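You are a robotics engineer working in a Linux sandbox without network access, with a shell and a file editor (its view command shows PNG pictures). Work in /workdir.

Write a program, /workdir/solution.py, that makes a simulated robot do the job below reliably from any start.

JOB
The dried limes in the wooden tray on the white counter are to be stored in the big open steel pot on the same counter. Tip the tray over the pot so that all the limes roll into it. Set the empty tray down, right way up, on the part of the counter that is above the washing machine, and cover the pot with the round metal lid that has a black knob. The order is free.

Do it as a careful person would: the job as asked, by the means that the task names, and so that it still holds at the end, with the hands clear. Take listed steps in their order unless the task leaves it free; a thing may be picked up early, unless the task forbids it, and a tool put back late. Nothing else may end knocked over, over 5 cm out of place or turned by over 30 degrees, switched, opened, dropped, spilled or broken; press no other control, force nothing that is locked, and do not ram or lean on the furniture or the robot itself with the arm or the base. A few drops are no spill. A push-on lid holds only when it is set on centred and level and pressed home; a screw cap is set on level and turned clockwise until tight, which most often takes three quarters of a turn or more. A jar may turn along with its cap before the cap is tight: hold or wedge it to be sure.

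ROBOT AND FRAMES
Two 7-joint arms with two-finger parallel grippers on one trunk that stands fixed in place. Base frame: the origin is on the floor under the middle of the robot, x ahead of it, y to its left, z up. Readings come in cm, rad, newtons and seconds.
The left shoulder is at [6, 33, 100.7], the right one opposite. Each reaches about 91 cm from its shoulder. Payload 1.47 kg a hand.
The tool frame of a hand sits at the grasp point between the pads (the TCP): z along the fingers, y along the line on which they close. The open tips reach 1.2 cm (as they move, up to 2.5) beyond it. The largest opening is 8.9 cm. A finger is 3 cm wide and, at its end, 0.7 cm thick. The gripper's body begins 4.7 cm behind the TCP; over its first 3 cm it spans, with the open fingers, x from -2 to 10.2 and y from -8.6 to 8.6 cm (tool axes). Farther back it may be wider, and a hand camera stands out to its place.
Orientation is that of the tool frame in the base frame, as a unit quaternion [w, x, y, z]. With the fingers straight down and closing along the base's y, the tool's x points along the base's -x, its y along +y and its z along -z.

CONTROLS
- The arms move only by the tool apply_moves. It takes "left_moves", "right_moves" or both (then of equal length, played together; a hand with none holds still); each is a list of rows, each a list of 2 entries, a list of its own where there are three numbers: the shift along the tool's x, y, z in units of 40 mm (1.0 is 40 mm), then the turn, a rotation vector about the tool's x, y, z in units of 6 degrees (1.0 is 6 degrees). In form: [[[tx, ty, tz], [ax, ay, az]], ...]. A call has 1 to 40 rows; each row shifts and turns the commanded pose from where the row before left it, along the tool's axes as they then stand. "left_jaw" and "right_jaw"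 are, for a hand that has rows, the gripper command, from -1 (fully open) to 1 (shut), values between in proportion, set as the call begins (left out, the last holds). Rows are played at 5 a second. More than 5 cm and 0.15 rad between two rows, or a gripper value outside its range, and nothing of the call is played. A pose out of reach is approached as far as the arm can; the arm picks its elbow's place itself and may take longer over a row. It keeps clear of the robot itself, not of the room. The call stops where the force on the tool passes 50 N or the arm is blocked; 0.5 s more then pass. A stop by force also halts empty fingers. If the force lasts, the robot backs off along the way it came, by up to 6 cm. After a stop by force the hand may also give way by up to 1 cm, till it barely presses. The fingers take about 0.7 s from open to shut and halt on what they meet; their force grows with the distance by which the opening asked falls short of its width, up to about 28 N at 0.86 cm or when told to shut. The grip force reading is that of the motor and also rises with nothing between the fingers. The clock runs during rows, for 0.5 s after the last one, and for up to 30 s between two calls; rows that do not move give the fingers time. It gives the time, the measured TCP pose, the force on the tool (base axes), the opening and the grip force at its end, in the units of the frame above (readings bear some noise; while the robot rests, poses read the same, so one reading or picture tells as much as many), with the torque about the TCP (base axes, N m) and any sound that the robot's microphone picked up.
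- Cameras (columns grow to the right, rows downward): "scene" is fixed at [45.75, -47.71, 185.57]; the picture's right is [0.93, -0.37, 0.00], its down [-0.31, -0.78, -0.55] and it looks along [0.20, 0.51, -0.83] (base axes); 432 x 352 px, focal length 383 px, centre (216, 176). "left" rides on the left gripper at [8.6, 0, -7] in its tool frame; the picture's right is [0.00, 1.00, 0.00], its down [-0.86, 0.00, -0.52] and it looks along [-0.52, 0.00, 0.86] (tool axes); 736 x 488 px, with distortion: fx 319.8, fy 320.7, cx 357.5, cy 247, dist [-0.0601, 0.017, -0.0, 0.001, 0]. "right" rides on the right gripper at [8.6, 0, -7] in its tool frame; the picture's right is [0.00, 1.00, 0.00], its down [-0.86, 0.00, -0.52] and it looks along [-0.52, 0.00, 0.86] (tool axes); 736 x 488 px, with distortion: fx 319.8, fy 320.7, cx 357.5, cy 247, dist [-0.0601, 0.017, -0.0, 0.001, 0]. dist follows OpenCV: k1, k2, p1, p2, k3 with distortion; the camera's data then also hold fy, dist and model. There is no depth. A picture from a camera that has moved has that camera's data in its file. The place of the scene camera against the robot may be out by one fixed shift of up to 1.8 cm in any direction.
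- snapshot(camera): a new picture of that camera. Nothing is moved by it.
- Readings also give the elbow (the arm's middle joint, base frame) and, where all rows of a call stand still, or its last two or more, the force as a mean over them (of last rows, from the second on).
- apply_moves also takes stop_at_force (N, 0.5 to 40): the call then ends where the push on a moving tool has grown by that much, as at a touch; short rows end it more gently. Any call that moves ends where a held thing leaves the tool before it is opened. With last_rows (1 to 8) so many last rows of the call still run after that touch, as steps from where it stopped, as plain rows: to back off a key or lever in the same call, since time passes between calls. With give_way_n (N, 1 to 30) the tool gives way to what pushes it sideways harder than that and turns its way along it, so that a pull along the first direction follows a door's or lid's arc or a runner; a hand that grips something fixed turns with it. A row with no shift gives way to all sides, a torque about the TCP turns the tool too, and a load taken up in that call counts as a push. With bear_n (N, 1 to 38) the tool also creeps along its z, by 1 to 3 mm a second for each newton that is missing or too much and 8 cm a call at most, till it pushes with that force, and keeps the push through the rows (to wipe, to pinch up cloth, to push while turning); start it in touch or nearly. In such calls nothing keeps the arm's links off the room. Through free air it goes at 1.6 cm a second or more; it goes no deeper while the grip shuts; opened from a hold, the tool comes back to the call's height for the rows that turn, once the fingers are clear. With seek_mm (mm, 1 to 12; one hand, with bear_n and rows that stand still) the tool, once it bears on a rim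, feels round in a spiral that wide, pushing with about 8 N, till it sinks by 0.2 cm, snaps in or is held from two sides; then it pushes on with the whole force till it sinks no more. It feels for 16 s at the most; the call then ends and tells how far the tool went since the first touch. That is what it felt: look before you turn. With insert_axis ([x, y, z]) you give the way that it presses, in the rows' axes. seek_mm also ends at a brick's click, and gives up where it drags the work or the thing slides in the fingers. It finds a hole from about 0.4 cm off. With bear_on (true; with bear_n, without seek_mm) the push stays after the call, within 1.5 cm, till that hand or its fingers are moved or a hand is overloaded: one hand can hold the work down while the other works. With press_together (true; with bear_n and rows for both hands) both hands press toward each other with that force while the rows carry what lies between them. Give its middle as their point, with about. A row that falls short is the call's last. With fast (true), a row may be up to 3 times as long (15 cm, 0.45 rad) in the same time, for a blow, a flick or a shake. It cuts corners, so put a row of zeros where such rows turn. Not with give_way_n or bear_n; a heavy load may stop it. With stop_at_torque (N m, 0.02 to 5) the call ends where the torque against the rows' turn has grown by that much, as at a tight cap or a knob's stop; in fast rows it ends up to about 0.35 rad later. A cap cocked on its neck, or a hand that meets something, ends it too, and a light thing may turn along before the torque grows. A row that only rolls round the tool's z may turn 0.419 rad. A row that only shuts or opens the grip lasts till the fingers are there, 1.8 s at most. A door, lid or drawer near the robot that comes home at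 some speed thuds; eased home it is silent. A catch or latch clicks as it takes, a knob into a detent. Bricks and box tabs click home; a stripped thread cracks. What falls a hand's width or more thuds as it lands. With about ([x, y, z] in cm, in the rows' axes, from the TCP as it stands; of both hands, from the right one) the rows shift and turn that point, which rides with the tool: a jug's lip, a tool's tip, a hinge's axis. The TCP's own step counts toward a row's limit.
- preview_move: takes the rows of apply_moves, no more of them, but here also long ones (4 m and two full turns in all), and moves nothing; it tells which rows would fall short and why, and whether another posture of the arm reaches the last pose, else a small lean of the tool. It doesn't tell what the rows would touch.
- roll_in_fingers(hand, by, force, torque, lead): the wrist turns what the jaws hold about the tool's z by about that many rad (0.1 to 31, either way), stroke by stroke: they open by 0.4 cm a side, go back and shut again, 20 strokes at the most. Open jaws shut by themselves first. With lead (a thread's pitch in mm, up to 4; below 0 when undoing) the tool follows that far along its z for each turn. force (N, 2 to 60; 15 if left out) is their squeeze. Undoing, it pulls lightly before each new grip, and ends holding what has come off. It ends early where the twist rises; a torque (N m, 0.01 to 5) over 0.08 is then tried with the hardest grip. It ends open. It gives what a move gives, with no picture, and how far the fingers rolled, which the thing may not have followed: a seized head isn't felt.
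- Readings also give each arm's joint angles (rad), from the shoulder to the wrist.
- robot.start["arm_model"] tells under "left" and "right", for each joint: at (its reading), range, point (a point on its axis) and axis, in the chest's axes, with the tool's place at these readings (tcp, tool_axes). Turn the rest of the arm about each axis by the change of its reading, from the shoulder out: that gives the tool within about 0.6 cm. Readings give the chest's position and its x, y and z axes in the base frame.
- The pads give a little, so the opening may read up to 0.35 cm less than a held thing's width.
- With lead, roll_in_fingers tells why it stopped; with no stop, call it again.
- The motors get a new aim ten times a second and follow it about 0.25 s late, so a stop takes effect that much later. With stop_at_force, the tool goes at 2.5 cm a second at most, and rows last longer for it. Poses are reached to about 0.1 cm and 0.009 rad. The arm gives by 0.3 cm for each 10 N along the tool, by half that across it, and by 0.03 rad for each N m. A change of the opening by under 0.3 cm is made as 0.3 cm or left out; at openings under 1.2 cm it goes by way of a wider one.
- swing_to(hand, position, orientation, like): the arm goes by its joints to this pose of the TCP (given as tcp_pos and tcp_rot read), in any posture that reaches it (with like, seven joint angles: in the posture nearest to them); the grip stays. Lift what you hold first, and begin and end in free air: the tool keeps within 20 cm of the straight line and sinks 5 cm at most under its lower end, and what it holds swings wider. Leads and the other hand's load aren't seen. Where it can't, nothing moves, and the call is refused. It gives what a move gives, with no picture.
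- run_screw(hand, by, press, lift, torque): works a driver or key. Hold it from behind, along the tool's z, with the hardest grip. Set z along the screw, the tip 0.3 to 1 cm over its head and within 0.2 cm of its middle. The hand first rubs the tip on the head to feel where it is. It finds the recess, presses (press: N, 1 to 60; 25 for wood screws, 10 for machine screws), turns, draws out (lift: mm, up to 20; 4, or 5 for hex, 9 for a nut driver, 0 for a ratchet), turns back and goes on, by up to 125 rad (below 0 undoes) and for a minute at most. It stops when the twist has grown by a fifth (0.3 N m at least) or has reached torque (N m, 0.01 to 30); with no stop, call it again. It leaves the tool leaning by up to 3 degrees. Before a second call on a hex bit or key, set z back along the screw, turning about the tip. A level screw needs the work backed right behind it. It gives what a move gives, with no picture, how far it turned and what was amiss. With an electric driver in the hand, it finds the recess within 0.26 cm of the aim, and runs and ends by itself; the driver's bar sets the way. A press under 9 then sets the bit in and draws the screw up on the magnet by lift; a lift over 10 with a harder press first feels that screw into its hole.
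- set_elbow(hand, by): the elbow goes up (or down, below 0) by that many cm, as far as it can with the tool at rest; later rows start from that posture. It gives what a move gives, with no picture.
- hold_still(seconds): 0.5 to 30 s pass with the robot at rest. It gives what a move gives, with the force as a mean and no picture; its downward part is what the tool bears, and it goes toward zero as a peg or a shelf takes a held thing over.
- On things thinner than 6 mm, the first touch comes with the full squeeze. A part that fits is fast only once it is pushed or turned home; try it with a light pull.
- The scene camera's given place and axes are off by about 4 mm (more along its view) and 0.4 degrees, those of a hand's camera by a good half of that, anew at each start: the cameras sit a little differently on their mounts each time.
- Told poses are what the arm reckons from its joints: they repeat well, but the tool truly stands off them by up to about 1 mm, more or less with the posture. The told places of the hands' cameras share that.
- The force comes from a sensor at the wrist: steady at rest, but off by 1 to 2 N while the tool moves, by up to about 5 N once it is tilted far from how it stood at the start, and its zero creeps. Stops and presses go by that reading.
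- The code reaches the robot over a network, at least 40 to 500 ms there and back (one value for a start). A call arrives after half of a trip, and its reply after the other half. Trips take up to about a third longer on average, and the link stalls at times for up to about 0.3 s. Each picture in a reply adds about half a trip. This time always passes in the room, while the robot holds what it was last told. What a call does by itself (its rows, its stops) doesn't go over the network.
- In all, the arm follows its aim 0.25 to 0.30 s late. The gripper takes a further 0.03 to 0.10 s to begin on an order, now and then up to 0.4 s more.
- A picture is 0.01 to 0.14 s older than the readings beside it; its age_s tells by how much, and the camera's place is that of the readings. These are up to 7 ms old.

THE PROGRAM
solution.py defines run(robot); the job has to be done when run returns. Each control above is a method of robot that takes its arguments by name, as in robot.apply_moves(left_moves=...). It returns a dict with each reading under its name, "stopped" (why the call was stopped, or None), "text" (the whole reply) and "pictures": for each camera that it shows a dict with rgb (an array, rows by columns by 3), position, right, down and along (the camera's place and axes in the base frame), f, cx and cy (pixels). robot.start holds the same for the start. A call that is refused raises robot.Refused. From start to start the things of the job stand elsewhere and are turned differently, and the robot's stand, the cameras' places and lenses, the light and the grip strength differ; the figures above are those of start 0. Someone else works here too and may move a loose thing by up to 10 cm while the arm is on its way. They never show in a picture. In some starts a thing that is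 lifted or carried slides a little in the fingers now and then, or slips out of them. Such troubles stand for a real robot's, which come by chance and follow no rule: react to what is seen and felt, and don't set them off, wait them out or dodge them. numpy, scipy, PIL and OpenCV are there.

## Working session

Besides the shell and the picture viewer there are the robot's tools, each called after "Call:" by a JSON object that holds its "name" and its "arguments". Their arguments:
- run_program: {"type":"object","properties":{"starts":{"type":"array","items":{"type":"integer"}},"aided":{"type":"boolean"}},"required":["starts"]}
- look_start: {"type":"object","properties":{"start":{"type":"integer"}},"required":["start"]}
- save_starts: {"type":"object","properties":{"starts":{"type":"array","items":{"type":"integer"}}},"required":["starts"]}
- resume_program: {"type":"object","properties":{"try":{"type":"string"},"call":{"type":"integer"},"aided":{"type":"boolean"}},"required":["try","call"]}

Start 0 reads:
t: 0.0
left_tcp_pos: [35.33, 16.89, 126.6]
left_tcp_rot: [0.0, 0.0, 1.0, 0.0]
left_contact_force: [0.0, 0.0, 0.0]
left_moment: [0.0, 0.0, 0.0]
left_gripper_width: 8.87
left_gripper_force: 0.0
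left_joint angles: [0.977, -0.278, -0.339, 1.41, -0.099, 1.993, -2.532]
left_elbow: [5.6, 36.7, 130.21]
right_tcp_pos: [31.08, -7.78, 126.59]
right_tcp_rot: [0.0, 0.0, 1.0, 0.0]
right_contact_force: [0.0, 0.0, 0.0]
right_moment: [0.0, 0.0, 0.0]
right_gripper_width: 8.87
right_gripper_force: 0.0
right_joint angles: [0.695, -0.188, 0.075, 1.346, 0.014, 1.983, -2.368]
right_elbow: [5.49, -32.92, 130.5]
chest position: [-0.0, -0.01, 100.7]
chest axes: [[1.0, 0.0, 0.0], [0.0, 1.0, 0.0], [0.0, 0.0, 1.0]]
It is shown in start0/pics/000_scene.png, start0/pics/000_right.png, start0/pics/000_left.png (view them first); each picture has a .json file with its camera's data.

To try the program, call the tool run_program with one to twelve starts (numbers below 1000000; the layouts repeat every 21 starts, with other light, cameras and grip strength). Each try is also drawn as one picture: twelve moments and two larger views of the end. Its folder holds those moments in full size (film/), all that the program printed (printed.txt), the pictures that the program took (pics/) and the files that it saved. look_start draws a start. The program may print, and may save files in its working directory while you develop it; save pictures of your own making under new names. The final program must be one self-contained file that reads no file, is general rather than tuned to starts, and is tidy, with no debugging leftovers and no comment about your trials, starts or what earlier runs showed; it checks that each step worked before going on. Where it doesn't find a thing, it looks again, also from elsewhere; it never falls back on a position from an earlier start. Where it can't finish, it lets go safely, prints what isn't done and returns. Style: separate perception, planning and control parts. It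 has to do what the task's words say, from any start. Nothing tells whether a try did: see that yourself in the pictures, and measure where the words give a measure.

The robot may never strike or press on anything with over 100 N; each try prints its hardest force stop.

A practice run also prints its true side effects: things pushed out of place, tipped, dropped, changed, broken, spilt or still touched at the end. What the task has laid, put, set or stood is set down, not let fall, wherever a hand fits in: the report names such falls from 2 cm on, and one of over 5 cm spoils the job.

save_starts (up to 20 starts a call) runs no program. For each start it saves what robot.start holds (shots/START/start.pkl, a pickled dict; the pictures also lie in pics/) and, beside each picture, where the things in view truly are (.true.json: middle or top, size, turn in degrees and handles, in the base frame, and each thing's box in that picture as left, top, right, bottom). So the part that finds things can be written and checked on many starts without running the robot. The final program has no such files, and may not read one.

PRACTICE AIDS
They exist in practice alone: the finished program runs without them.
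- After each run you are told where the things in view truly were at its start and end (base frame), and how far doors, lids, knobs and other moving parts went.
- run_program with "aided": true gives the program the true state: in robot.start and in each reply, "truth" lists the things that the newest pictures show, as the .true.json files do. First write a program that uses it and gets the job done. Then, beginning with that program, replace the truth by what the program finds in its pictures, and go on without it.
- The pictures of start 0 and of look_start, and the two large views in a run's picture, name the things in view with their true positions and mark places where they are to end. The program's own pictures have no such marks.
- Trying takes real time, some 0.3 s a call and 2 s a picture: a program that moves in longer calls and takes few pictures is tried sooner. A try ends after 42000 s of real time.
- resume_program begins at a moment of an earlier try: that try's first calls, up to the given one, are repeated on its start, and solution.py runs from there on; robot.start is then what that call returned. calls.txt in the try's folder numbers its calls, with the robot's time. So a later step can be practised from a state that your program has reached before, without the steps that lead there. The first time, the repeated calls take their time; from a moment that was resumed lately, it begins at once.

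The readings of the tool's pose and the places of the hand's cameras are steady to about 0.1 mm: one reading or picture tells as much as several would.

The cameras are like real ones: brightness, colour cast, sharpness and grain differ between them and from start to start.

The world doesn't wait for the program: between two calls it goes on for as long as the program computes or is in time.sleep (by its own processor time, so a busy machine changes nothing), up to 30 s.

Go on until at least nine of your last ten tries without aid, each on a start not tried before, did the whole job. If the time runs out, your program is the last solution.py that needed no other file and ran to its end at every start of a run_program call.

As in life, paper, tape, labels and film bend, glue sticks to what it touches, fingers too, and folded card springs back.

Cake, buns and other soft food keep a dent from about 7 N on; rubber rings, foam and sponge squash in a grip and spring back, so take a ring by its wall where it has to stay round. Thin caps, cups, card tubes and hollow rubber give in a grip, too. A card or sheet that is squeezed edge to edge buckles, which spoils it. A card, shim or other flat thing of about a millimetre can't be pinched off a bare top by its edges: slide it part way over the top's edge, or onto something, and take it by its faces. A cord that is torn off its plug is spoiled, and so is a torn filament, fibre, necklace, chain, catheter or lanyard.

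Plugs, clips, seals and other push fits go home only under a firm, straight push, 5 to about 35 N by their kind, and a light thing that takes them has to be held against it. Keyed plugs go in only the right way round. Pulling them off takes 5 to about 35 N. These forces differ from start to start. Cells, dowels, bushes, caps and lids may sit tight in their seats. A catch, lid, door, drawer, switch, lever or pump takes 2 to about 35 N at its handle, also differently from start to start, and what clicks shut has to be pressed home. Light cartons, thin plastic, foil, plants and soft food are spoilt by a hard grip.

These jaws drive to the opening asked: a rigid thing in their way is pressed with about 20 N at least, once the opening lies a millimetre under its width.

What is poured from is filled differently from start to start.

```bash
cd /workdir && ls -laR . | head -50 && cat start0/pics/*.json; nproc; free -g; python3 -c "import cv2, scipy, numpy; print(cv2.__version__, scipy.__version__, numpy.__version__)"; pip list 2>/dev/null
```

```text
.:
total 16
drwxr-xr-x  4 agent agent 4096 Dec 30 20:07 .
drwxr-xr-x 22 root  root  4096 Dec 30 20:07 ..
drwxr-xr-x  2 agent agent 4096 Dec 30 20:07 pics
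drwxr-xr-x  3 agent agent 4096 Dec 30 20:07 start0

./pics:
total 8
drwxr-xr-x 2 agent agent 4096 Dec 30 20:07 .
drwxr-xr-x 4 agent agent 4096 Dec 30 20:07 ..

./start0:
total 12
drwxr-xr-x 3 agent agent 4096 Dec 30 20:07 .
drwxr-xr-x 4 agent agent 4096 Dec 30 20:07 ..
drwxr-xr-x 2 agent agent 4096 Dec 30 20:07 pics

./start0/pics:
total 1160
drwxr-xr-x 2 agent agent   4096 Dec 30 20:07 .
drwxr-xr-x 3 agent agent   4096 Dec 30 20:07 ..
-rw-r--r-- 1 agent agent    267 Jan  1  1970 000_left.json
-rw-r--r-- 1 agent agent 430089 Jan  1  1970 000_left.png
-rw-r--r-- 1 agent agent    267 Jan  1  1970 000_right.json
-rw-r--r-- 1 agent agent 466803 Jan  1  1970 000_right.png
-rw-r--r-- 1 agent agent    197 Jan  1  1970 000_scene.json
-rw-r--r-- 1 agent agent 262737 Jan  1  1970 000_scene.png
{"position": [26.85, 16.84, 133.64], "right": [-0.0004, 1.0, 0.0006], "down": [0.8556, 0.0001, 0.5176], "along": [0.5176, 0.0007, -0.8556], "f": 319.8, "cx": 357.5, "cy": 247.0, "fy": 320.7, "dist": [-0.0601, 0.017, -0.0, 0.001, 0], "model": "radial", "age_s": 0.041}{"position": [22.55, -7.84, 133.69], "right": [-0.0008, 1.0, 0.0001], "down": [0.8554, 0.0007, 0.5179], "along": [0.5179, 0.0004, -0.8555], "f": 319.8, "cx": 357.5, "cy": 247.0, "fy": 320.7, "dist": [-0.0601, 0.017, -0.0, 0.001, 0], "model": "radial", "age_s": 0.045}{"position": [45.75, -47.71, 185.57], "right": [0.9299, -0.3678, 0.0], "down": [-0.3066, -0.7753, -0.5522], "along": [0.2031, 0.5135, -0.8337], "f": 382.7, "cx": 216.0, "cy": 176.0, "age_s": 0.023}2
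               total        used        free      shared  buff/cache   available
Mem:               3           0           3           0           0           3
Swap:              0           0           0
4.12.0 1.16.1 2.3.5
```

View /workdir/start0/pics/000_scene.png

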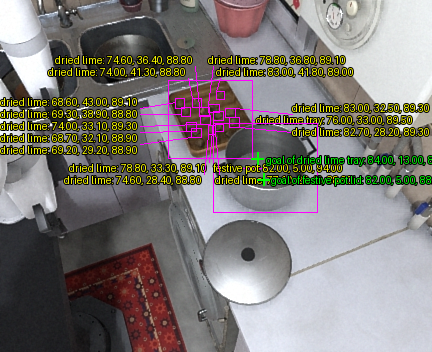

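View /workdir/start0/pics/000_right.png

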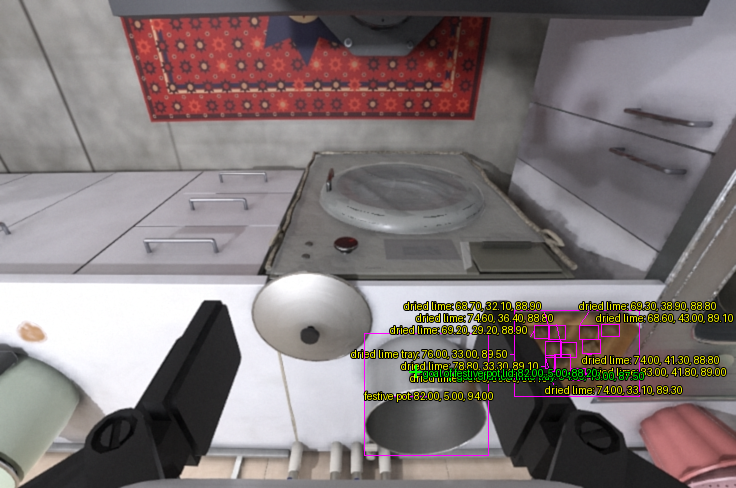

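View /workdir/start0/pics/000_left.png

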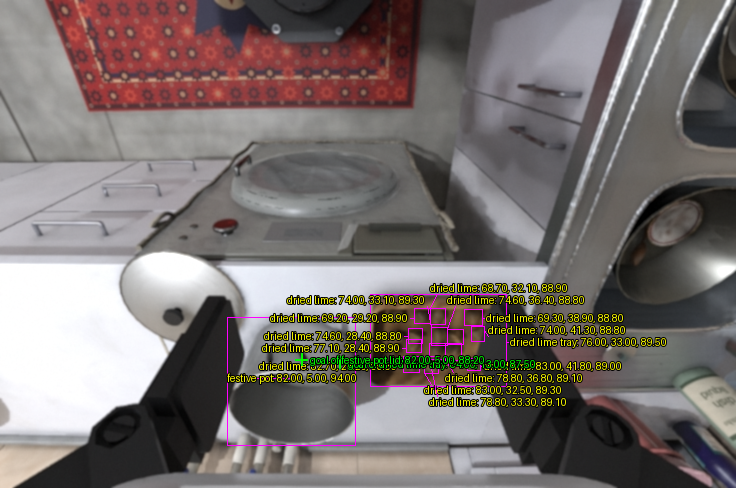

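Call:
{"name": "save_starts", "arguments": {"starts": [0,1,2,3,4,5,6,7,8,9,10,11,12,13,14,15,16,17,18,19]}}

```text
shots/0: start.pkl, pics/000_scene.true.json, pics/000_right.true.json, pics/000_left.true.json
shots/1: start.pkl, pics/000_scene.true.json, pics/000_right.true.json, pics/000_left.true.json
shots/2: start.pkl, pics/000_scene.true.json, pics/000_right.true.json, pics/000_left.true.json
shots/3: start.pkl, pics/000_scene.true.json, pics/000_right.true.json, pics/000_left.true.json
shots/4: start.pkl, pics/000_scene.true.json, pics/000_right.true.json, pics/000_left.true.json
shots/5: start.pkl, pics/000_scene.true.json, pics/000_right.true.json, pics/000_left.true.json
shots/6: start.pkl, pics/000_scene.true.json, pics/000_right.true.json, pics/000_left.true.json
shots/7: start.pkl, pics/000_scene.true.json, pics/000_right.true.json, pics/000_left.true.json
shots/8: start.pkl, pics/000_scene.true.json, pics/000_right.true.json, pics/000_left.true.json
shots/9: start.pkl, pics/000_scene.true.json, pics/000_right.true.json, pics/000_left.true.json
shots/10: start.pkl, pics/000_scene.true.json, pics/000_right.true.json, pics/000_left.true.json
shots/11: start.pkl, pics/000_scene.true.json, pics/000_right.true.json, pics/000_left.true.json
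shots/12: start.pkl, pics/000_scene.true.json, pics/000_right.true.json, pics/000_left.true.json
shots/13: start.pkl, pics/000_scene.true.json, pics/000_right.true.json, pics/000_left.true.json
shots/14: start.pkl, pics/000_scene.true.json, pics/000_right.true.json, pics/000_left.true.json
shots/15: start.pkl, pics/000_scene.true.json, pics/000_right.true.json, pics/000_left.true.json
shots/16: start.pkl, pics/000_scene.true.json, pics/000_right.true.json, pics/000_left.true.json
shots/17: start.pkl, pics/000_scene.true.json, pics/000_right.true.json, pics/000_left.true.json
shots/18: start.pkl, pics/000_scene.true.json, pics/000_right.true.json, pics/000_left.true.json
shots/19: start.pkl, pics/000_scene.true.json, pics/000_right.true.json, pics/000_left.true.json
```

```bash
cd /workdir && ls -R shots | head -30; cat shots/0/pics/*scene*.true.json
```

```text
shots:
0
1
10
11
12
13
14
15
16
17
18
19
2
3
4
5
6
7
8
9

shots/0:
pics
start.pkl

shots/0/pics:
000_left.json
000_left.png
000_left.true.json
{"time_s": 0.0, "things": [{"name": "dried lime tray", "centre": [76.0, 33.0, 89.5], "size": [22.0, 27.0, 4.0], "yaw": 0.0, "tilt": 0, "foot_top_z": [87.5, 91.5], "box": [168, 80, 252, 158]}, {"name": "festive pot", "centre": [82.0, 5.0, 94.0], "size": [30.5, 23.0, 13.0], "yaw": 0.0, "tilt": 0, "foot_top_z": [87.5, 100.5], "box": [213, 123, 317, 212]}, {"name": "dried lime", "centre": [83.0, 41.8, 89.0], "size": [3.3, 3.0, 2.8], "yaw": 179.0, "tilt": 22, "foot_top_z": [87.1, 90.8], "box": [216, 91, 224, 99]}, {"name": "dried lime", "centre": [74.0, 41.3, 88.8], "size": [3.4, 3.1, 2.9], "yaw": 74.0, "tilt": 34, "foot_top_z": [86.4, 91.2], "box": [192, 98, 201, 107]}, {"name": "dried lime", "centre": [68.6, 43.0, 89.1], "size": [3.3, 3.0, 2.8], "yaw": -167.0, "tilt": 32, "foot_top_z":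 [87.1, 91.1], "box": [175, 98, 184, 108]}, {"name": "dried lime", "centre": [78.8, 36.8, 89.1], "size": [3.5, 3.2, 2.9], "yaw": 144.0, "tilt": 34, "foot_top_z": [86.6, 91.6], "box": [208, 104, 219, 112]}, {"name": "dried lime", "centre": [74.6, 36.4, 88.8], "size": [3.4, 3.1, 2.9], "yaw": -17.0, "tilt": 56, "foot_top_z": [86.3, 91.3], "box": [199, 107, 209, 116]}, {"name": "dried lime", "centre": [69.3, 38.9, 88.8], "size": [3.5, 3.2, 3.0], "yaw": 133.0, "tilt": 56, "foot_top_z": [86.1, 91.6], "box": [181, 107, 190, 116]}, {"name": "dried lime", "centre": [83.0, 32.5, 89.3], "size": [3.4, 3.1, 2.9], "yaw": 171.0, "tilt": 29, "foot_top_z": [86.9, 91.6], "box": [225, 108, 235, 117]}, {"name": "dried lime", "centre": [78.8, 33.3, 89.1], "size": [3.5, 3.2, 3.0], "yaw": -108.0, "tilt": 19, "foot_top_z": [86.9, 91.2], "box": [213, 111, 223, 120]}, {"name": "dried lime", "centre": [74.0, 33.1, 89.3], "size": [3.5, 3.2, 3.0], "yaw": -174.0, "tilt": 14, "foot_top_z": [87.4, 91.3], "box": [200, 115, 210, 124]}, {"name": "dried lime", "centre": [68.7, 32.1, 88.9], "size": [3.3, 3.0, 2.8], "yaw": 157.0, "tilt": 48, "foot_top_z": [86.7, 91.2], "box": [186, 122, 196, 131]}, {"name": "dried lime", "centre": [82.7, 28.2, 89.3], "size": [3.5, 3.2, 3.0], "yaw": -6.0, "tilt": 13, "foot_top_z": [87.3, 91.2], "box": [229, 117, 239, 127]}, {"name": "dried lime", "centre": [77.1, 28.4, 88.9], "size": [3.2, 3.0, 2.8], "yaw": -91.0, "tilt": 63, "foot_top_z": [86.9, 90.9], "box": [215, 124, 223, 131]}, {"name": "dried lime", "centre": [74.6, 28.4, 88.8], "size": [3.1, 2.9, 2.7], "yaw": -140.0, "tilt": 44, "foot_top_z": [86.5, 91.2], "box": [208, 125, 215, 134]}, {"name": "dried lime", "centre": [69.2, 29.2, 88.9], "size": [3.3, 3.0, 2.8], "yaw": -179.0, "tilt": 34, "foot_top_z": [86.7, 91.0], "box":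 [191, 128, 201, 137]}]}
```

```bash
cd /workdir && ls shots/0/pics && python3 -c "
import pickle, json, numpy as np
s=pickle.load(open('shots/0/start.pkl','rb'))
def show(o,ind=0):
    if isinstance(o,dict):
        for k,v in o.items():
            if isinstance(v,dict): print(' '*ind+str(k)); show(v,ind+2)
            elif isinstance(v,np.ndarray) and v.size>20: print(' '*ind+str(k),v.shape,v.dtype)
            else: print(' '*ind+str(k),v)
show(s)
for i in range(20):
    seen={}
    n=0
    for c in ['scene','left','right']:
        t=json.load(open(f'shots/{i}/pics/000_{c}.true.json'))
        n=max(n,sum(x['name']=='dried lime' for x in t['things']))
        for x in t['things']:
            if x['name']!='dried lime': seen[x['name']]=x
    print(i,n)
    for k,x in seen.items(): print('   ',{a:b for a,b in x.items() if a!='box'})
"
```

```text
000_left.json
000_left.png
000_left.true.json
000_right.json
000_right.png
000_right.true.json
000_scene.json
000_scene.png
000_scene.true.json
stopped None
text t: 0.0
left_tcp_pos: [35.33, 16.89, 126.6]
left_tcp_rot: [0.0, 0.0, 1.0, 0.0]
left_contact_force: [0.0, 0.0, 0.0]
left_moment: [0.0, 0.0, 0.0]
left_gripper_width: 8.87
left_gripper_force: 0.0
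left_joint angles: [0.977, -0.278, -0.339, 1.41, -0.099, 1.993, -2.532]
left_elbow: [5.6, 36.7, 130.21]
right_tcp_pos: [31.08, -7.78, 126.59]
right_tcp_rot: [0.0, 0.0, 1.0, 0.0]
right_contact_force: [0.0, 0.0, 0.0]
right_moment: [0.0, 0.0, 0.0]
right_gripper_width: 8.87
right_gripper_force: 0.0
right_joint angles: [0.695, -0.188, 0.075, 1.346, 0.014, 1.983, -2.368]
right_elbow: [5.49, -32.92, 130.5]
chest position: [-0.0, -0.01, 100.7]
chest axes: [[1.0, 0.0, 0.0], [0.0, 1.0, 0.0], [0.0, 0.0, 1.0]]
t 0.0
left_tcp_pos [35.33, 16.89, 126.6]
left_tcp_rot [0.0, 0.0, 1.0, 0.0]
left_contact_force [0.0, 0.0, 0.0]
left_moment [0.0, 0.0, 0.0]
left_gripper_width 8.87
left_gripper_force 0.0
left_joint angles [0.977, -0.278, -0.339, 1.41, -0.099, 1.993, -2.532]
left_elbow [5.6, 36.7, 130.21]
right_tcp_pos [31.08, -7.78, 126.59]
right_tcp_rot [0.0, 0.0, 1.0, 0.0]
right_contact_force [0.0, 0.0, 0.0]
right_moment [0.0, 0.0, 0.0]
right_gripper_width 8.87
right_gripper_force 0.0
right_joint angles [0.695, -0.188, 0.075, 1.346, 0.014, 1.983, -2.368]
right_elbow [5.49, -32.92, 130.5]
chest position [-0.0, -0.01, 100.7]
chest axes [[1.0, 0.0, 0.0], [0.0, 1.0, 0.0], [0.0, 0.0, 1.0]]
pictures
  scene
    position [ 45.75 -47.71 185.57]
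    right [ 0.9299 -0.3678  0.    ]
    down [-0.3066 -0.7753 -0.5522]
    along [ 0.2031  0.5135 -0.8337]
    f 382.7
    cx 216.0
    cy 176.0
    age_s 0.023
    rgb (352, 432, 3) uint8
  right
    position [ 22.55  -7.84 133.69]
    right [-8.e-04  1.e+00  1.e-04]
    down [8.554e-01 7.000e-04 5.179e-01]
    along [ 5.179e-01  4.000e-04 -8.555e-01]
    f 319.8
    cx 357.5
    cy 247.0
    fy 320.7
    dist [-0.0601  0.017  -0.      0.001   0.    ]
    model radial
    age_s 0.045
    rgb (488, 736, 3) uint8
  left
    position [ 26.85  16.84 133.64]
    right [-4.e-04  1.e+00  6.e-04]
    down [8.556e-01 1.000e-04 5.176e-01]
    along [ 5.176e-01  7.000e-04 -8.556e-01]
    f 319.8
    cx 357.5
    cy 247.0
    fy 320.7
    dist [-0.0601  0.017  -0.      0.001   0.    ]
    model radial
    age_s 0.041
    rgb (488, 736, 3) uint8
arm_model
  left
    at [0.97686, -0.27733, -0.33877, 1.4097, -0.10001, 1.99264, -2.53212]
    range [[-3.05433, 3.05433], [-2.02458, 2.05949], [-3.05433, 3.05433], [-0.05236, 3.15905], [-3.05433, 3.05433], [-1.65806, 3.10669], [-3.05433, 3.05433]]
    point [[6.0, 33.0, 0.0], [6.0, 33.0, 0.0], [1.51, 39.65, 28.18], [5.62, 36.68, 29.54], [29.11, 21.23, 50.59], [29.11, 21.23, 50.59], [35.34, 16.89, 40.88]]
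    axis [[0.0, 0.0, -1.0], [0.8288, 0.5596, 0.0], [0.1532, -0.2269, -0.9618], [0.6028, 0.7927, -0.091], [-0.7483, 0.5221, -0.4091], [0.5722, 0.8201, 0.0002], [0.0002, -0.0004, 1.0]]
    slides [False, False, False, False, False, False, False]
    tcp [35.33, 16.89, 25.9]
    tool_axes [[-1.0, -0.0003, 0.0002], [-0.0003, 1.0, 0.0004], [-0.0002, 0.0004, -1.0]]
  right
    at [0.69482, -0.18797, 0.07435, 1.346, 0.01484, 1.98304, -2.36841]
    range [[-3.05433, 3.05433], [-2.02458, 2.05949], [-3.05433, 3.05433], [-0.05236, 3.15905], [-3.05433, 3.05433], [-1.65806, 3.10669], [-3.05433, 3.05433]]
    point [[6.0, -33.0, 0.0], [6.0, -33.0, 0.0], [1.79, -36.51, 28.78], [5.49, -32.91, 29.76], [25.63, -13.07, 50.59], [25.63, -13.07, 50.59], [31.07, -7.76, 40.89]]
    axis [[0.0, 0.0, 1.0], [-0.6402, 0.7682, 0.0], [-0.1436, -0.1197, 0.9824], [-0.6945, 0.7194, -0.0139], [0.6553, 0.6403, 0.4007], [-0.6988, 0.7153, -0.0003], [0.0003, -0.0002, -1.0]]
    slides [False, False, False, False, False, False, False]
    tcp [31.08, -7.76, 25.91]
    tool_axes [[-1.0, -0.0006, -0.0003], [-0.0006, 1.0, -0.0002], [0.0003, -0.0002, -1.0]]
0 14
    {'name': 'dried lime tray', 'centre': [76.0, 33.0, 89.5], 'size': [22.0, 27.0, 4.0], 'yaw': 0.0, 'tilt': 0, 'foot_top_z': [87.5, 91.5]}
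    {'name': 'festive pot', 'centre': [82.0, 5.0, 94.0], 'size': [30.5, 23.0, 13.0], 'yaw': 0.0, 'tilt': 0, 'foot_top_z': [87.5, 100.5]}
1 14
    {'name': 'dried lime tray', 'centre': [71.0, 33.0, 89.5], 'size': [22.0, 27.0, 4.0], 'yaw': 0.0, 'tilt': 0, 'foot_top_z': [87.5, 91.5]}
    {'name': 'festive pot', 'centre': [77.0, 5.0, 94.0], 'size': [30.5, 23.0, 13.0], 'yaw': 0.0, 'tilt': 0, 'foot_top_z': [87.5, 100.5]}
2 14
    {'name': 'dried lime tray', 'centre': [76.0, 33.0, 89.5], 'size': [22.0, 27.0, 4.0], 'yaw': 0.0, 'tilt': 0, 'foot_top_z': [87.5, 91.5]}
    {'name': 'festive pot', 'centre': [82.0, 5.0, 94.0], 'size': [30.5, 23.0, 13.0], 'yaw': 0.0, 'tilt': 0, 'foot_top_z': [87.5, 100.5]}
3 14
    {'name': 'dried lime tray', 'centre': [71.0, 28.0, 89.5], 'size': [22.0, 27.0, 4.0], 'yaw': 0.0, 'tilt': 0, 'foot_top_z': [87.5, 91.5]}
    {'name': 'festive pot', 'centre': [77.0, 0.0, 94.0], 'size': [30.5, 23.0, 13.0], 'yaw': 0.0, 'tilt': 0, 'foot_top_z': [87.5, 100.5]}
4 14
    {'name': 'dried lime tray', 'centre': [71.0, 28.0, 89.5], 'size': [22.0, 27.0, 4.0], 'yaw': 0.0, 'tilt': 0, 'foot_top_z': [87.5, 91.5]}
    {'name': 'festive pot', 'centre': [77.0, 0.0, 94.0], 'size': [30.5, 23.0, 13.0], 'yaw': 0.0, 'tilt': 0, 'foot_top_z': [87.5, 100.5]}
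5 14
    {'name': 'dried lime tray', 'centre': [71.0, 33.0, 89.5], 'size': [22.0, 27.0, 4.0], 'yaw': 0.0, 'tilt': 0, 'foot_top_z': [87.5, 91.5]}
    {'name': 'festive pot', 'centre': [77.0, 5.0, 94.0], 'size': [30.5, 23.0, 13.0], 'yaw': 0.0, 'tilt': 0, 'foot_top_z': [87.5, 100.5]}
6 14
    {'name': 'dried lime tray', 'centre': [71.0, 38.0, 89.5], 'size': [22.0, 27.0, 4.0], 'yaw': 0.0, 'tilt': 0, 'foot_top_z': [87.5, 91.5]}
    {'name': 'festive pot', 'centre': [77.0, 10.0, 94.0], 'size': [30.5, 23.0, 13.0], 'yaw': 0.0, 'tilt': 0, 'foot_top_z': [87.5, 100.5]}
7 14
    {'name': 'dried lime tray', 'centre': [76.0, 33.0, 89.5], 'size': [22.0, 27.0, 4.0], 'yaw': 0.0, 'tilt': 0, 'foot_top_z': [87.5, 91.5]}
    {'name': 'festive pot', 'centre': [82.0, 5.0, 94.0], 'size': [30.5, 23.0, 13.0], 'yaw': 0.0, 'tilt': 0, 'foot_top_z': [87.5, 100.5]}
8 14
    {'name': 'dried lime tray', 'centre': [76.0, 33.0, 89.5], 'size': [22.0, 27.0, 4.0], 'yaw': 0.0, 'tilt': 0, 'foot_top_z': [87.5, 91.5]}
    {'name': 'festive pot', 'centre': [82.0, 5.0, 94.0], 'size': [30.5, 23.0, 13.0], 'yaw': 0.0, 'tilt': 0, 'foot_top_z': [87.5, 100.5]}
9 14
    {'name': 'dried lime tray', 'centre': [71.0, 38.0, 89.5], 'size': [22.0, 27.0, 4.0], 'yaw': 0.0, 'tilt': 0, 'foot_top_z': [87.5, 91.5]}
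    {'name': 'festive pot', 'centre': [77.0, 10.0, 94.0], 'size': [30.5, 23.0, 13.0], 'yaw': 0.0, 'tilt': 0, 'foot_top_z': [87.5, 100.5]}
10 14
    {'name': 'dried lime tray', 'centre': [71.0, 33.0, 89.5], 'size': [22.0, 27.0, 4.0], 'yaw': 0.0, 'tilt': 0, 'foot_top_z': [87.5, 91.5]}
    {'name': 'festive pot', 'centre': [77.0, 5.0, 94.0], 'size': [30.5, 23.0, 13.0], 'yaw': 0.0, 'tilt': 0, 'foot_top_z': [87.5, 100.5]}
11 14
    {'name': 'dried lime tray', 'centre': [71.0, 28.0, 89.5], 'size': [22.0, 27.0, 4.0], 'yaw': 0.0, 'tilt': 0, 'foot_top_z': [87.5, 91.5]}
    {'name': 'festive pot', 'centre': [77.0, 0.0, 94.0], 'size': [30.5, 23.0, 13.0], 'yaw': 0.0, 'tilt': 0, 'foot_top_z': [87.5, 100.5]}
12 14
    {'name': 'dried lime tray', 'centre': [71.0, 33.0, 89.5], 'size': [22.0, 27.0, 4.0], 'yaw': 0.0, 'tilt': 0, 'foot_top_z': [87.5, 91.5]}
    {'name': 'festive pot', 'centre': [77.0, 5.0, 94.0], 'size': [30.5, 23.0, 13.0], 'yaw': 0.0, 'tilt': 0, 'foot_top_z': [87.5, 100.5]}
13 14
    {'name': 'dried lime tray', 'centre': [71.0, 33.0, 89.5], 'size': [22.0, 27.0, 4.0], 'yaw': 0.0, 'tilt': 0, 'foot_top_z': [87.5, 91.5]}
    {'name': 'festive pot', 'centre': [77.0, 5.0, 94.0], 'size': [30.5, 23.0, 13.0], 'yaw': 0.0, 'tilt': 0, 'foot_top_z': [87.5, 100.5]}
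14 14
    {'name': 'dried lime tray', 'centre': [71.0, 28.0, 89.5], 'size': [22.0, 27.0, 4.0], 'yaw': 0.0, 'tilt': 0, 'foot_top_z': [87.5, 91.5]}
    {'name': 'festive pot', 'centre': [77.0, 0.0, 94.0], 'size': [30.5, 23.0, 13.0], 'yaw': 0.0, 'tilt': 0, 'foot_top_z': [87.5, 100.5]}
15 14
    {'name': 'dried lime tray', 'centre': [71.0, 33.0, 89.5], 'size': [22.0, 27.0, 4.0], 'yaw': 0.0, 'tilt': 0, 'foot_top_z': [87.5, 91.5]}
    {'name': 'festive pot', 'centre': [77.0, 5.0, 94.0], 'size': [30.5, 23.0, 13.0], 'yaw': 0.0, 'tilt': 0, 'foot_top_z': [87.5, 100.5]}
16 14
    {'name': 'dried lime tray', 'centre': [71.0, 38.0, 89.5], 'size': [22.0, 27.0, 4.0], 'yaw': 0.0, 'tilt': 0, 'foot_top_z': [87.5, 91.5]}
    {'name': 'festive pot', 'centre': [77.0, 10.0, 94.0], 'size': [30.5, 23.0, 13.0], 'yaw': 0.0, 'tilt': 0, 'foot_top_z': [87.5, 100.5]}
17 14
    {'name': 'dried lime tray', 'centre': [76.0, 33.0, 89.5], 'size': [22.0, 27.0, 4.0], 'yaw': 0.0, 'tilt': 0, 'foot_top_z': [87.5, 91.5]}
    {'name': 'festive pot', 'centre': [82.0, 5.0, 94.0], 'size': [30.5, 23.0, 13.0], 'yaw': 0.0, 'tilt': 0, 'foot_top_z': [87.5, 100.5]}
18 14
    {'name': 'dried lime tray', 'centre': [71.0, 33.0, 89.5], 'size': [22.0, 27.0, 4.0], 'yaw': 0.0, 'tilt': 0, 'foot_top_z': [87.5, 91.5]}
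    {'name': 'festive pot', 'centre': [77.0, 5.0, 94.0], 'size': [30.5, 23.0, 13.0], 'yaw': 0.0, 'tilt': 0, 'foot_top_z': [87.5, 100.5]}
19 14
    {'name': 'dried lime tray', 'centre': [71.0, 33.0, 89.5], 'size': [22.0, 27.0, 4.0], 'yaw': 0.0, 'tilt': 0, 'foot_top_z': [87.5, 91.5]}
    {'name': 'festive pot', 'centre': [77.0, 5.0, 94.0], 'size': [30.5, 23.0, 13.0], 'yaw': 0.0, 'tilt': 0, 'foot_top_z': [87.5, 100.5]}
```

```bash
cd /workdir && mkdir -p v && python3 -c "
import cv2, numpy as np
ims=[cv2.imread(f'shots/{i}/pics/000_scene.png') for i in range(20)]
for i,im in enumerate(ims): cv2.putText(im,str(i),(5,20),0,0.7,(0,255,0),2)
cv2.imwrite('v/scenes.png',np.vstack([np.hstack(ims[r*4:r*4+4]) for r in range(5)]))
cv2.imwrite('v/s0.png',cv2.resize(cv2.imread('shots/0/pics/000_scene.png'),None,fx=3,fy=3,interpolation=cv2.INTER_CUBIC))
cv2.imwrite('v/h0.png',cv2.resize(np.vstack([cv2.imread('shots/0/pics/000_left.png'),cv2.imread('shots/0/pics/000_right.png')]),None,fx=1.6,fy=1.6,interpolation=cv2.INTER_CUBIC))
"; for i in 0 1 3 6; do cat shots/$i/pics/000_scene.json; echo; done
```

```text
{"position": [45.75, -47.71, 185.57], "right": [0.9299, -0.3678, 0.0], "down": [-0.3066, -0.7753, -0.5522], "along": [0.2031, 0.5135, -0.8337], "f": 382.7, "cx": 216.0, "cy": 176.0, "age_s": 0.023}
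{"position": [95.4, 91.8, 160.71], "right": [-0.8167, 0.577, 0.0], "down": [0.3337, 0.4724, -0.8158], "along": [-0.4707, -0.6663, -0.5784], "f": 361.1, "cx": 216.0, "cy": 176.0, "age_s": 0.042}
{"position": [13.65, -104.31, 230.65], "right": [0.8964, -0.4432, 0.0], "down": [-0.3301, -0.6676, -0.6673], "along": [0.2958, 0.5982, -0.7447], "f": 483.6, "cx": 216.0, "cy": 176.0, "age_s": 0.124}
{"position": [98.22, 70.35, 177.09], "right": [-0.7956, 0.6058, 0.0], "down": [0.4656, 0.6114, -0.6398], "along": [-0.3876, -0.509, -0.7685], "f": 328.5, "cx": 216.0, "cy": 176.0, "age_s": 0.026}
```

View /workdir/v/scenes.png

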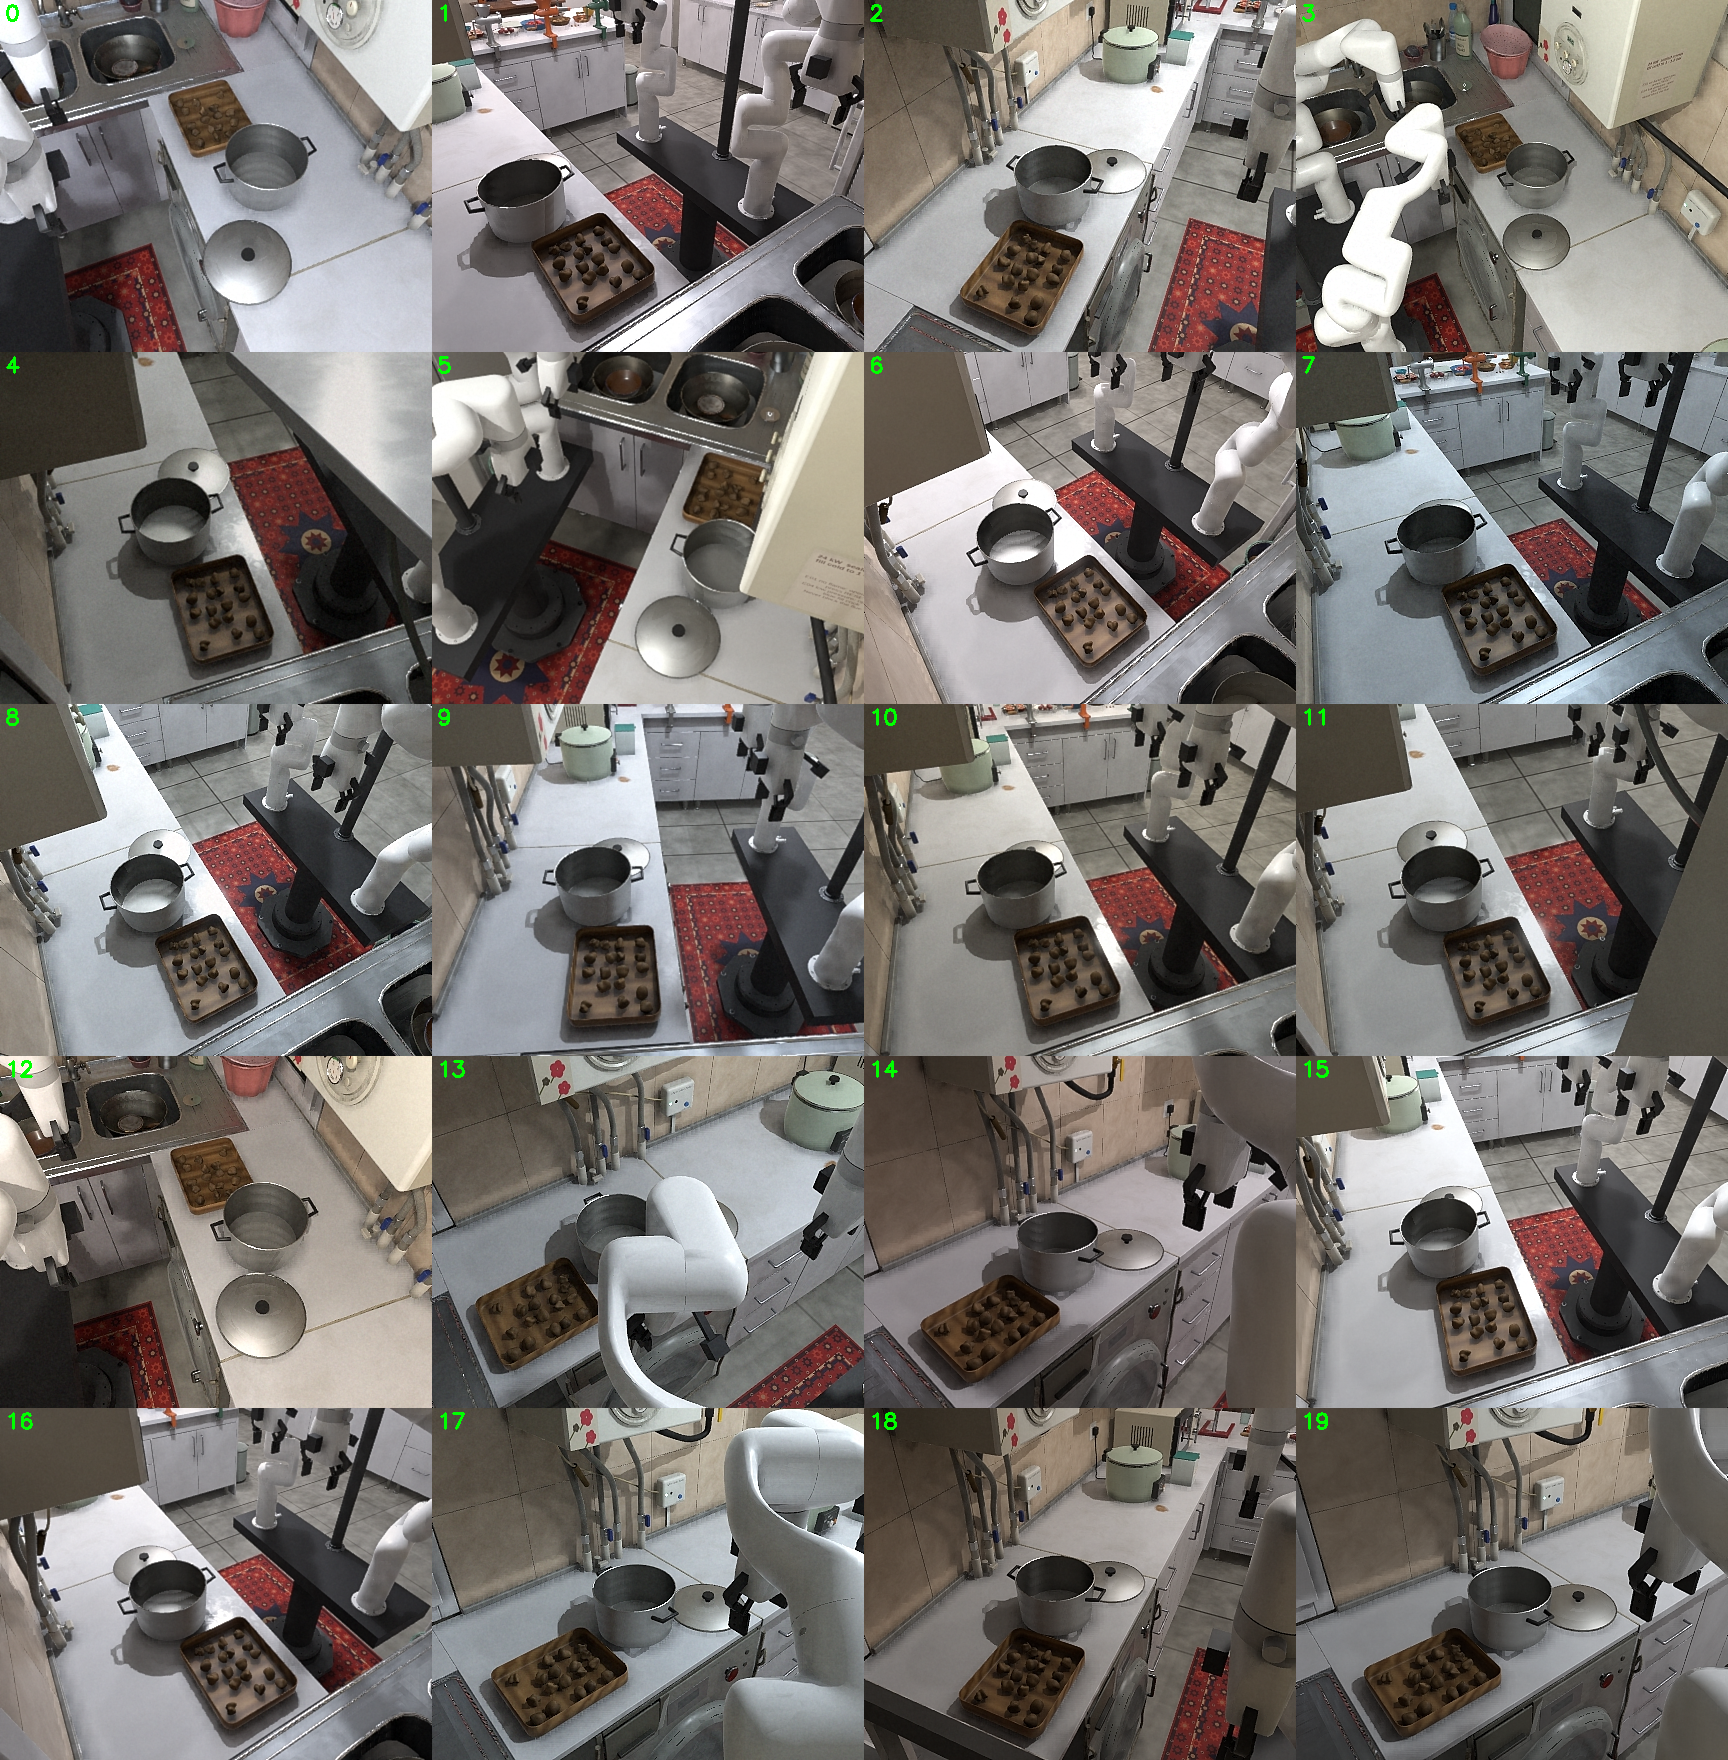

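View /workdir/v/s0.png

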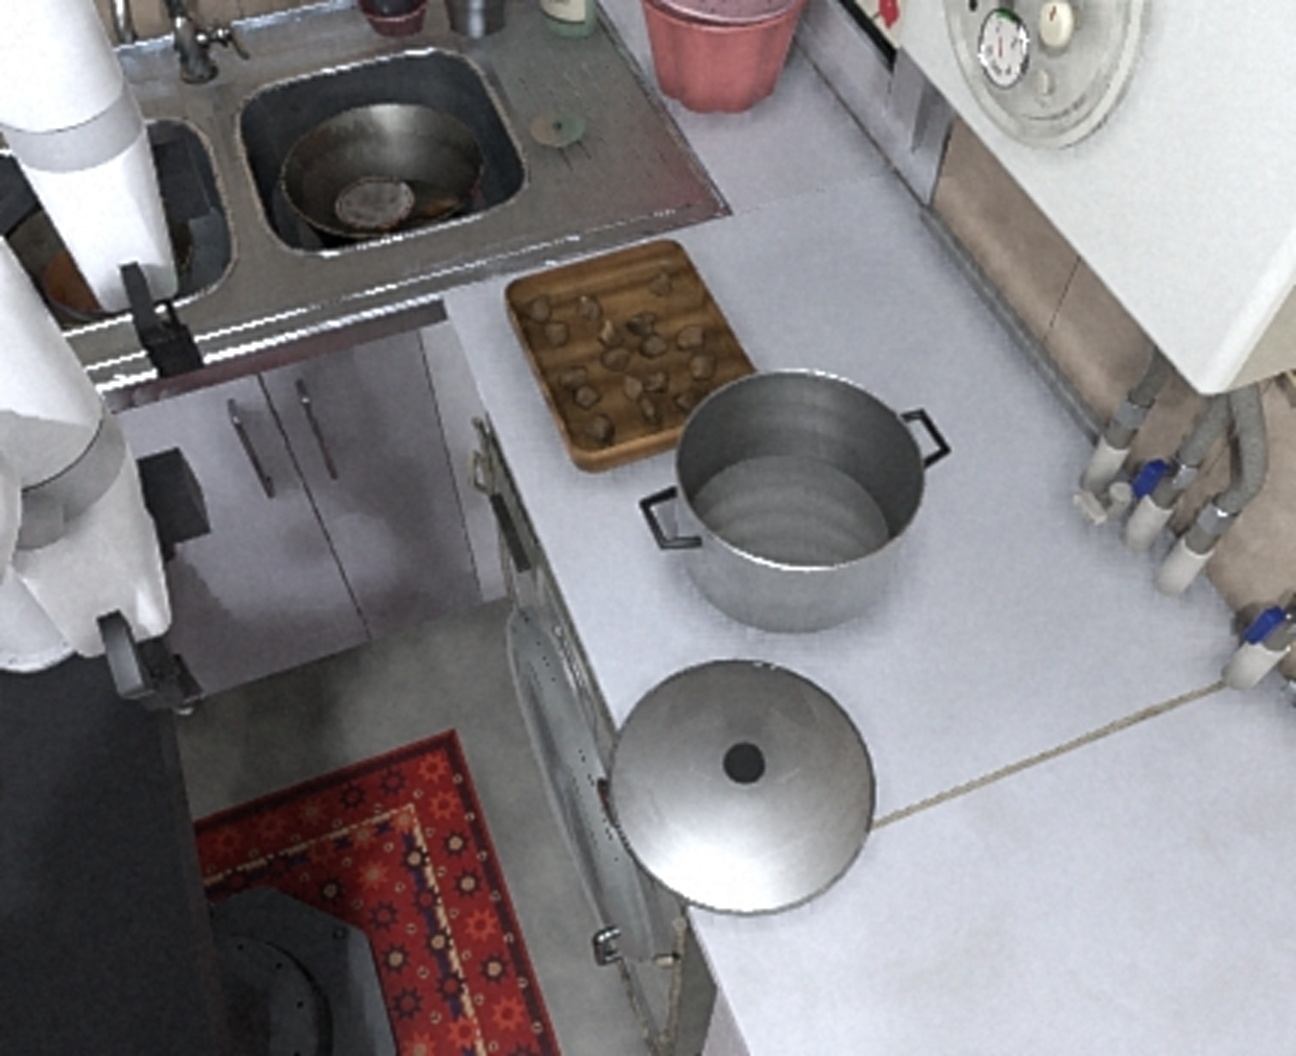

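View /workdir/v/h0.png

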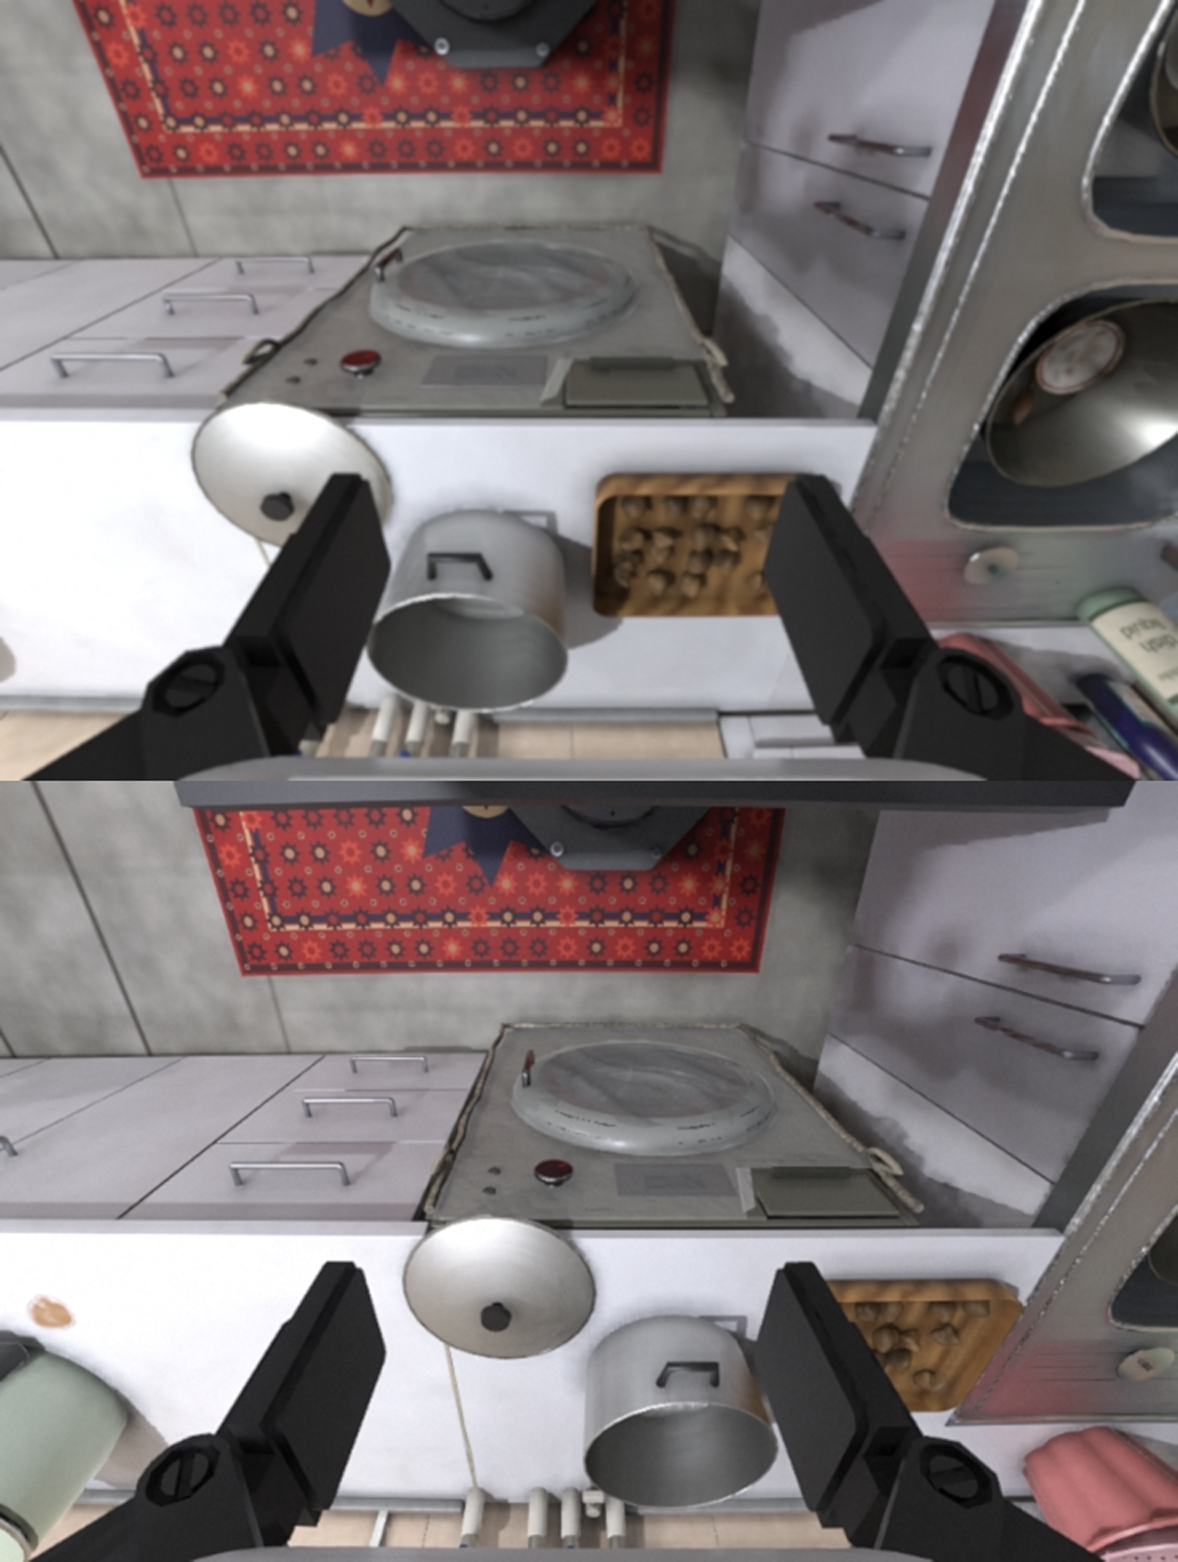

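```bash
cd /workdir && cat > solution.py <<'E'
def run(robot):
    print([a for a in dir(robot) if not a.startswith('_')])
    print(robot.start.get('truth'))
    r=robot.preview_move(left_moves=[[[-10,0,5],[0,0,0]],[[-5,0,0],[0,0,0]]])
    print(r)
    r=robot.apply_moves(left_moves=[[[0,0,0],[0,0,0]]])
    print({k:v for k,v in r.items() if k not in('pictures','truth')}, r['pictures'].keys())
    r=robot.snapshot(camera='left')
    print({k:v for k,v in r.items() if k not in('pictures','truth')}, r['pictures'].keys())
E
```

```text
(no output)
```

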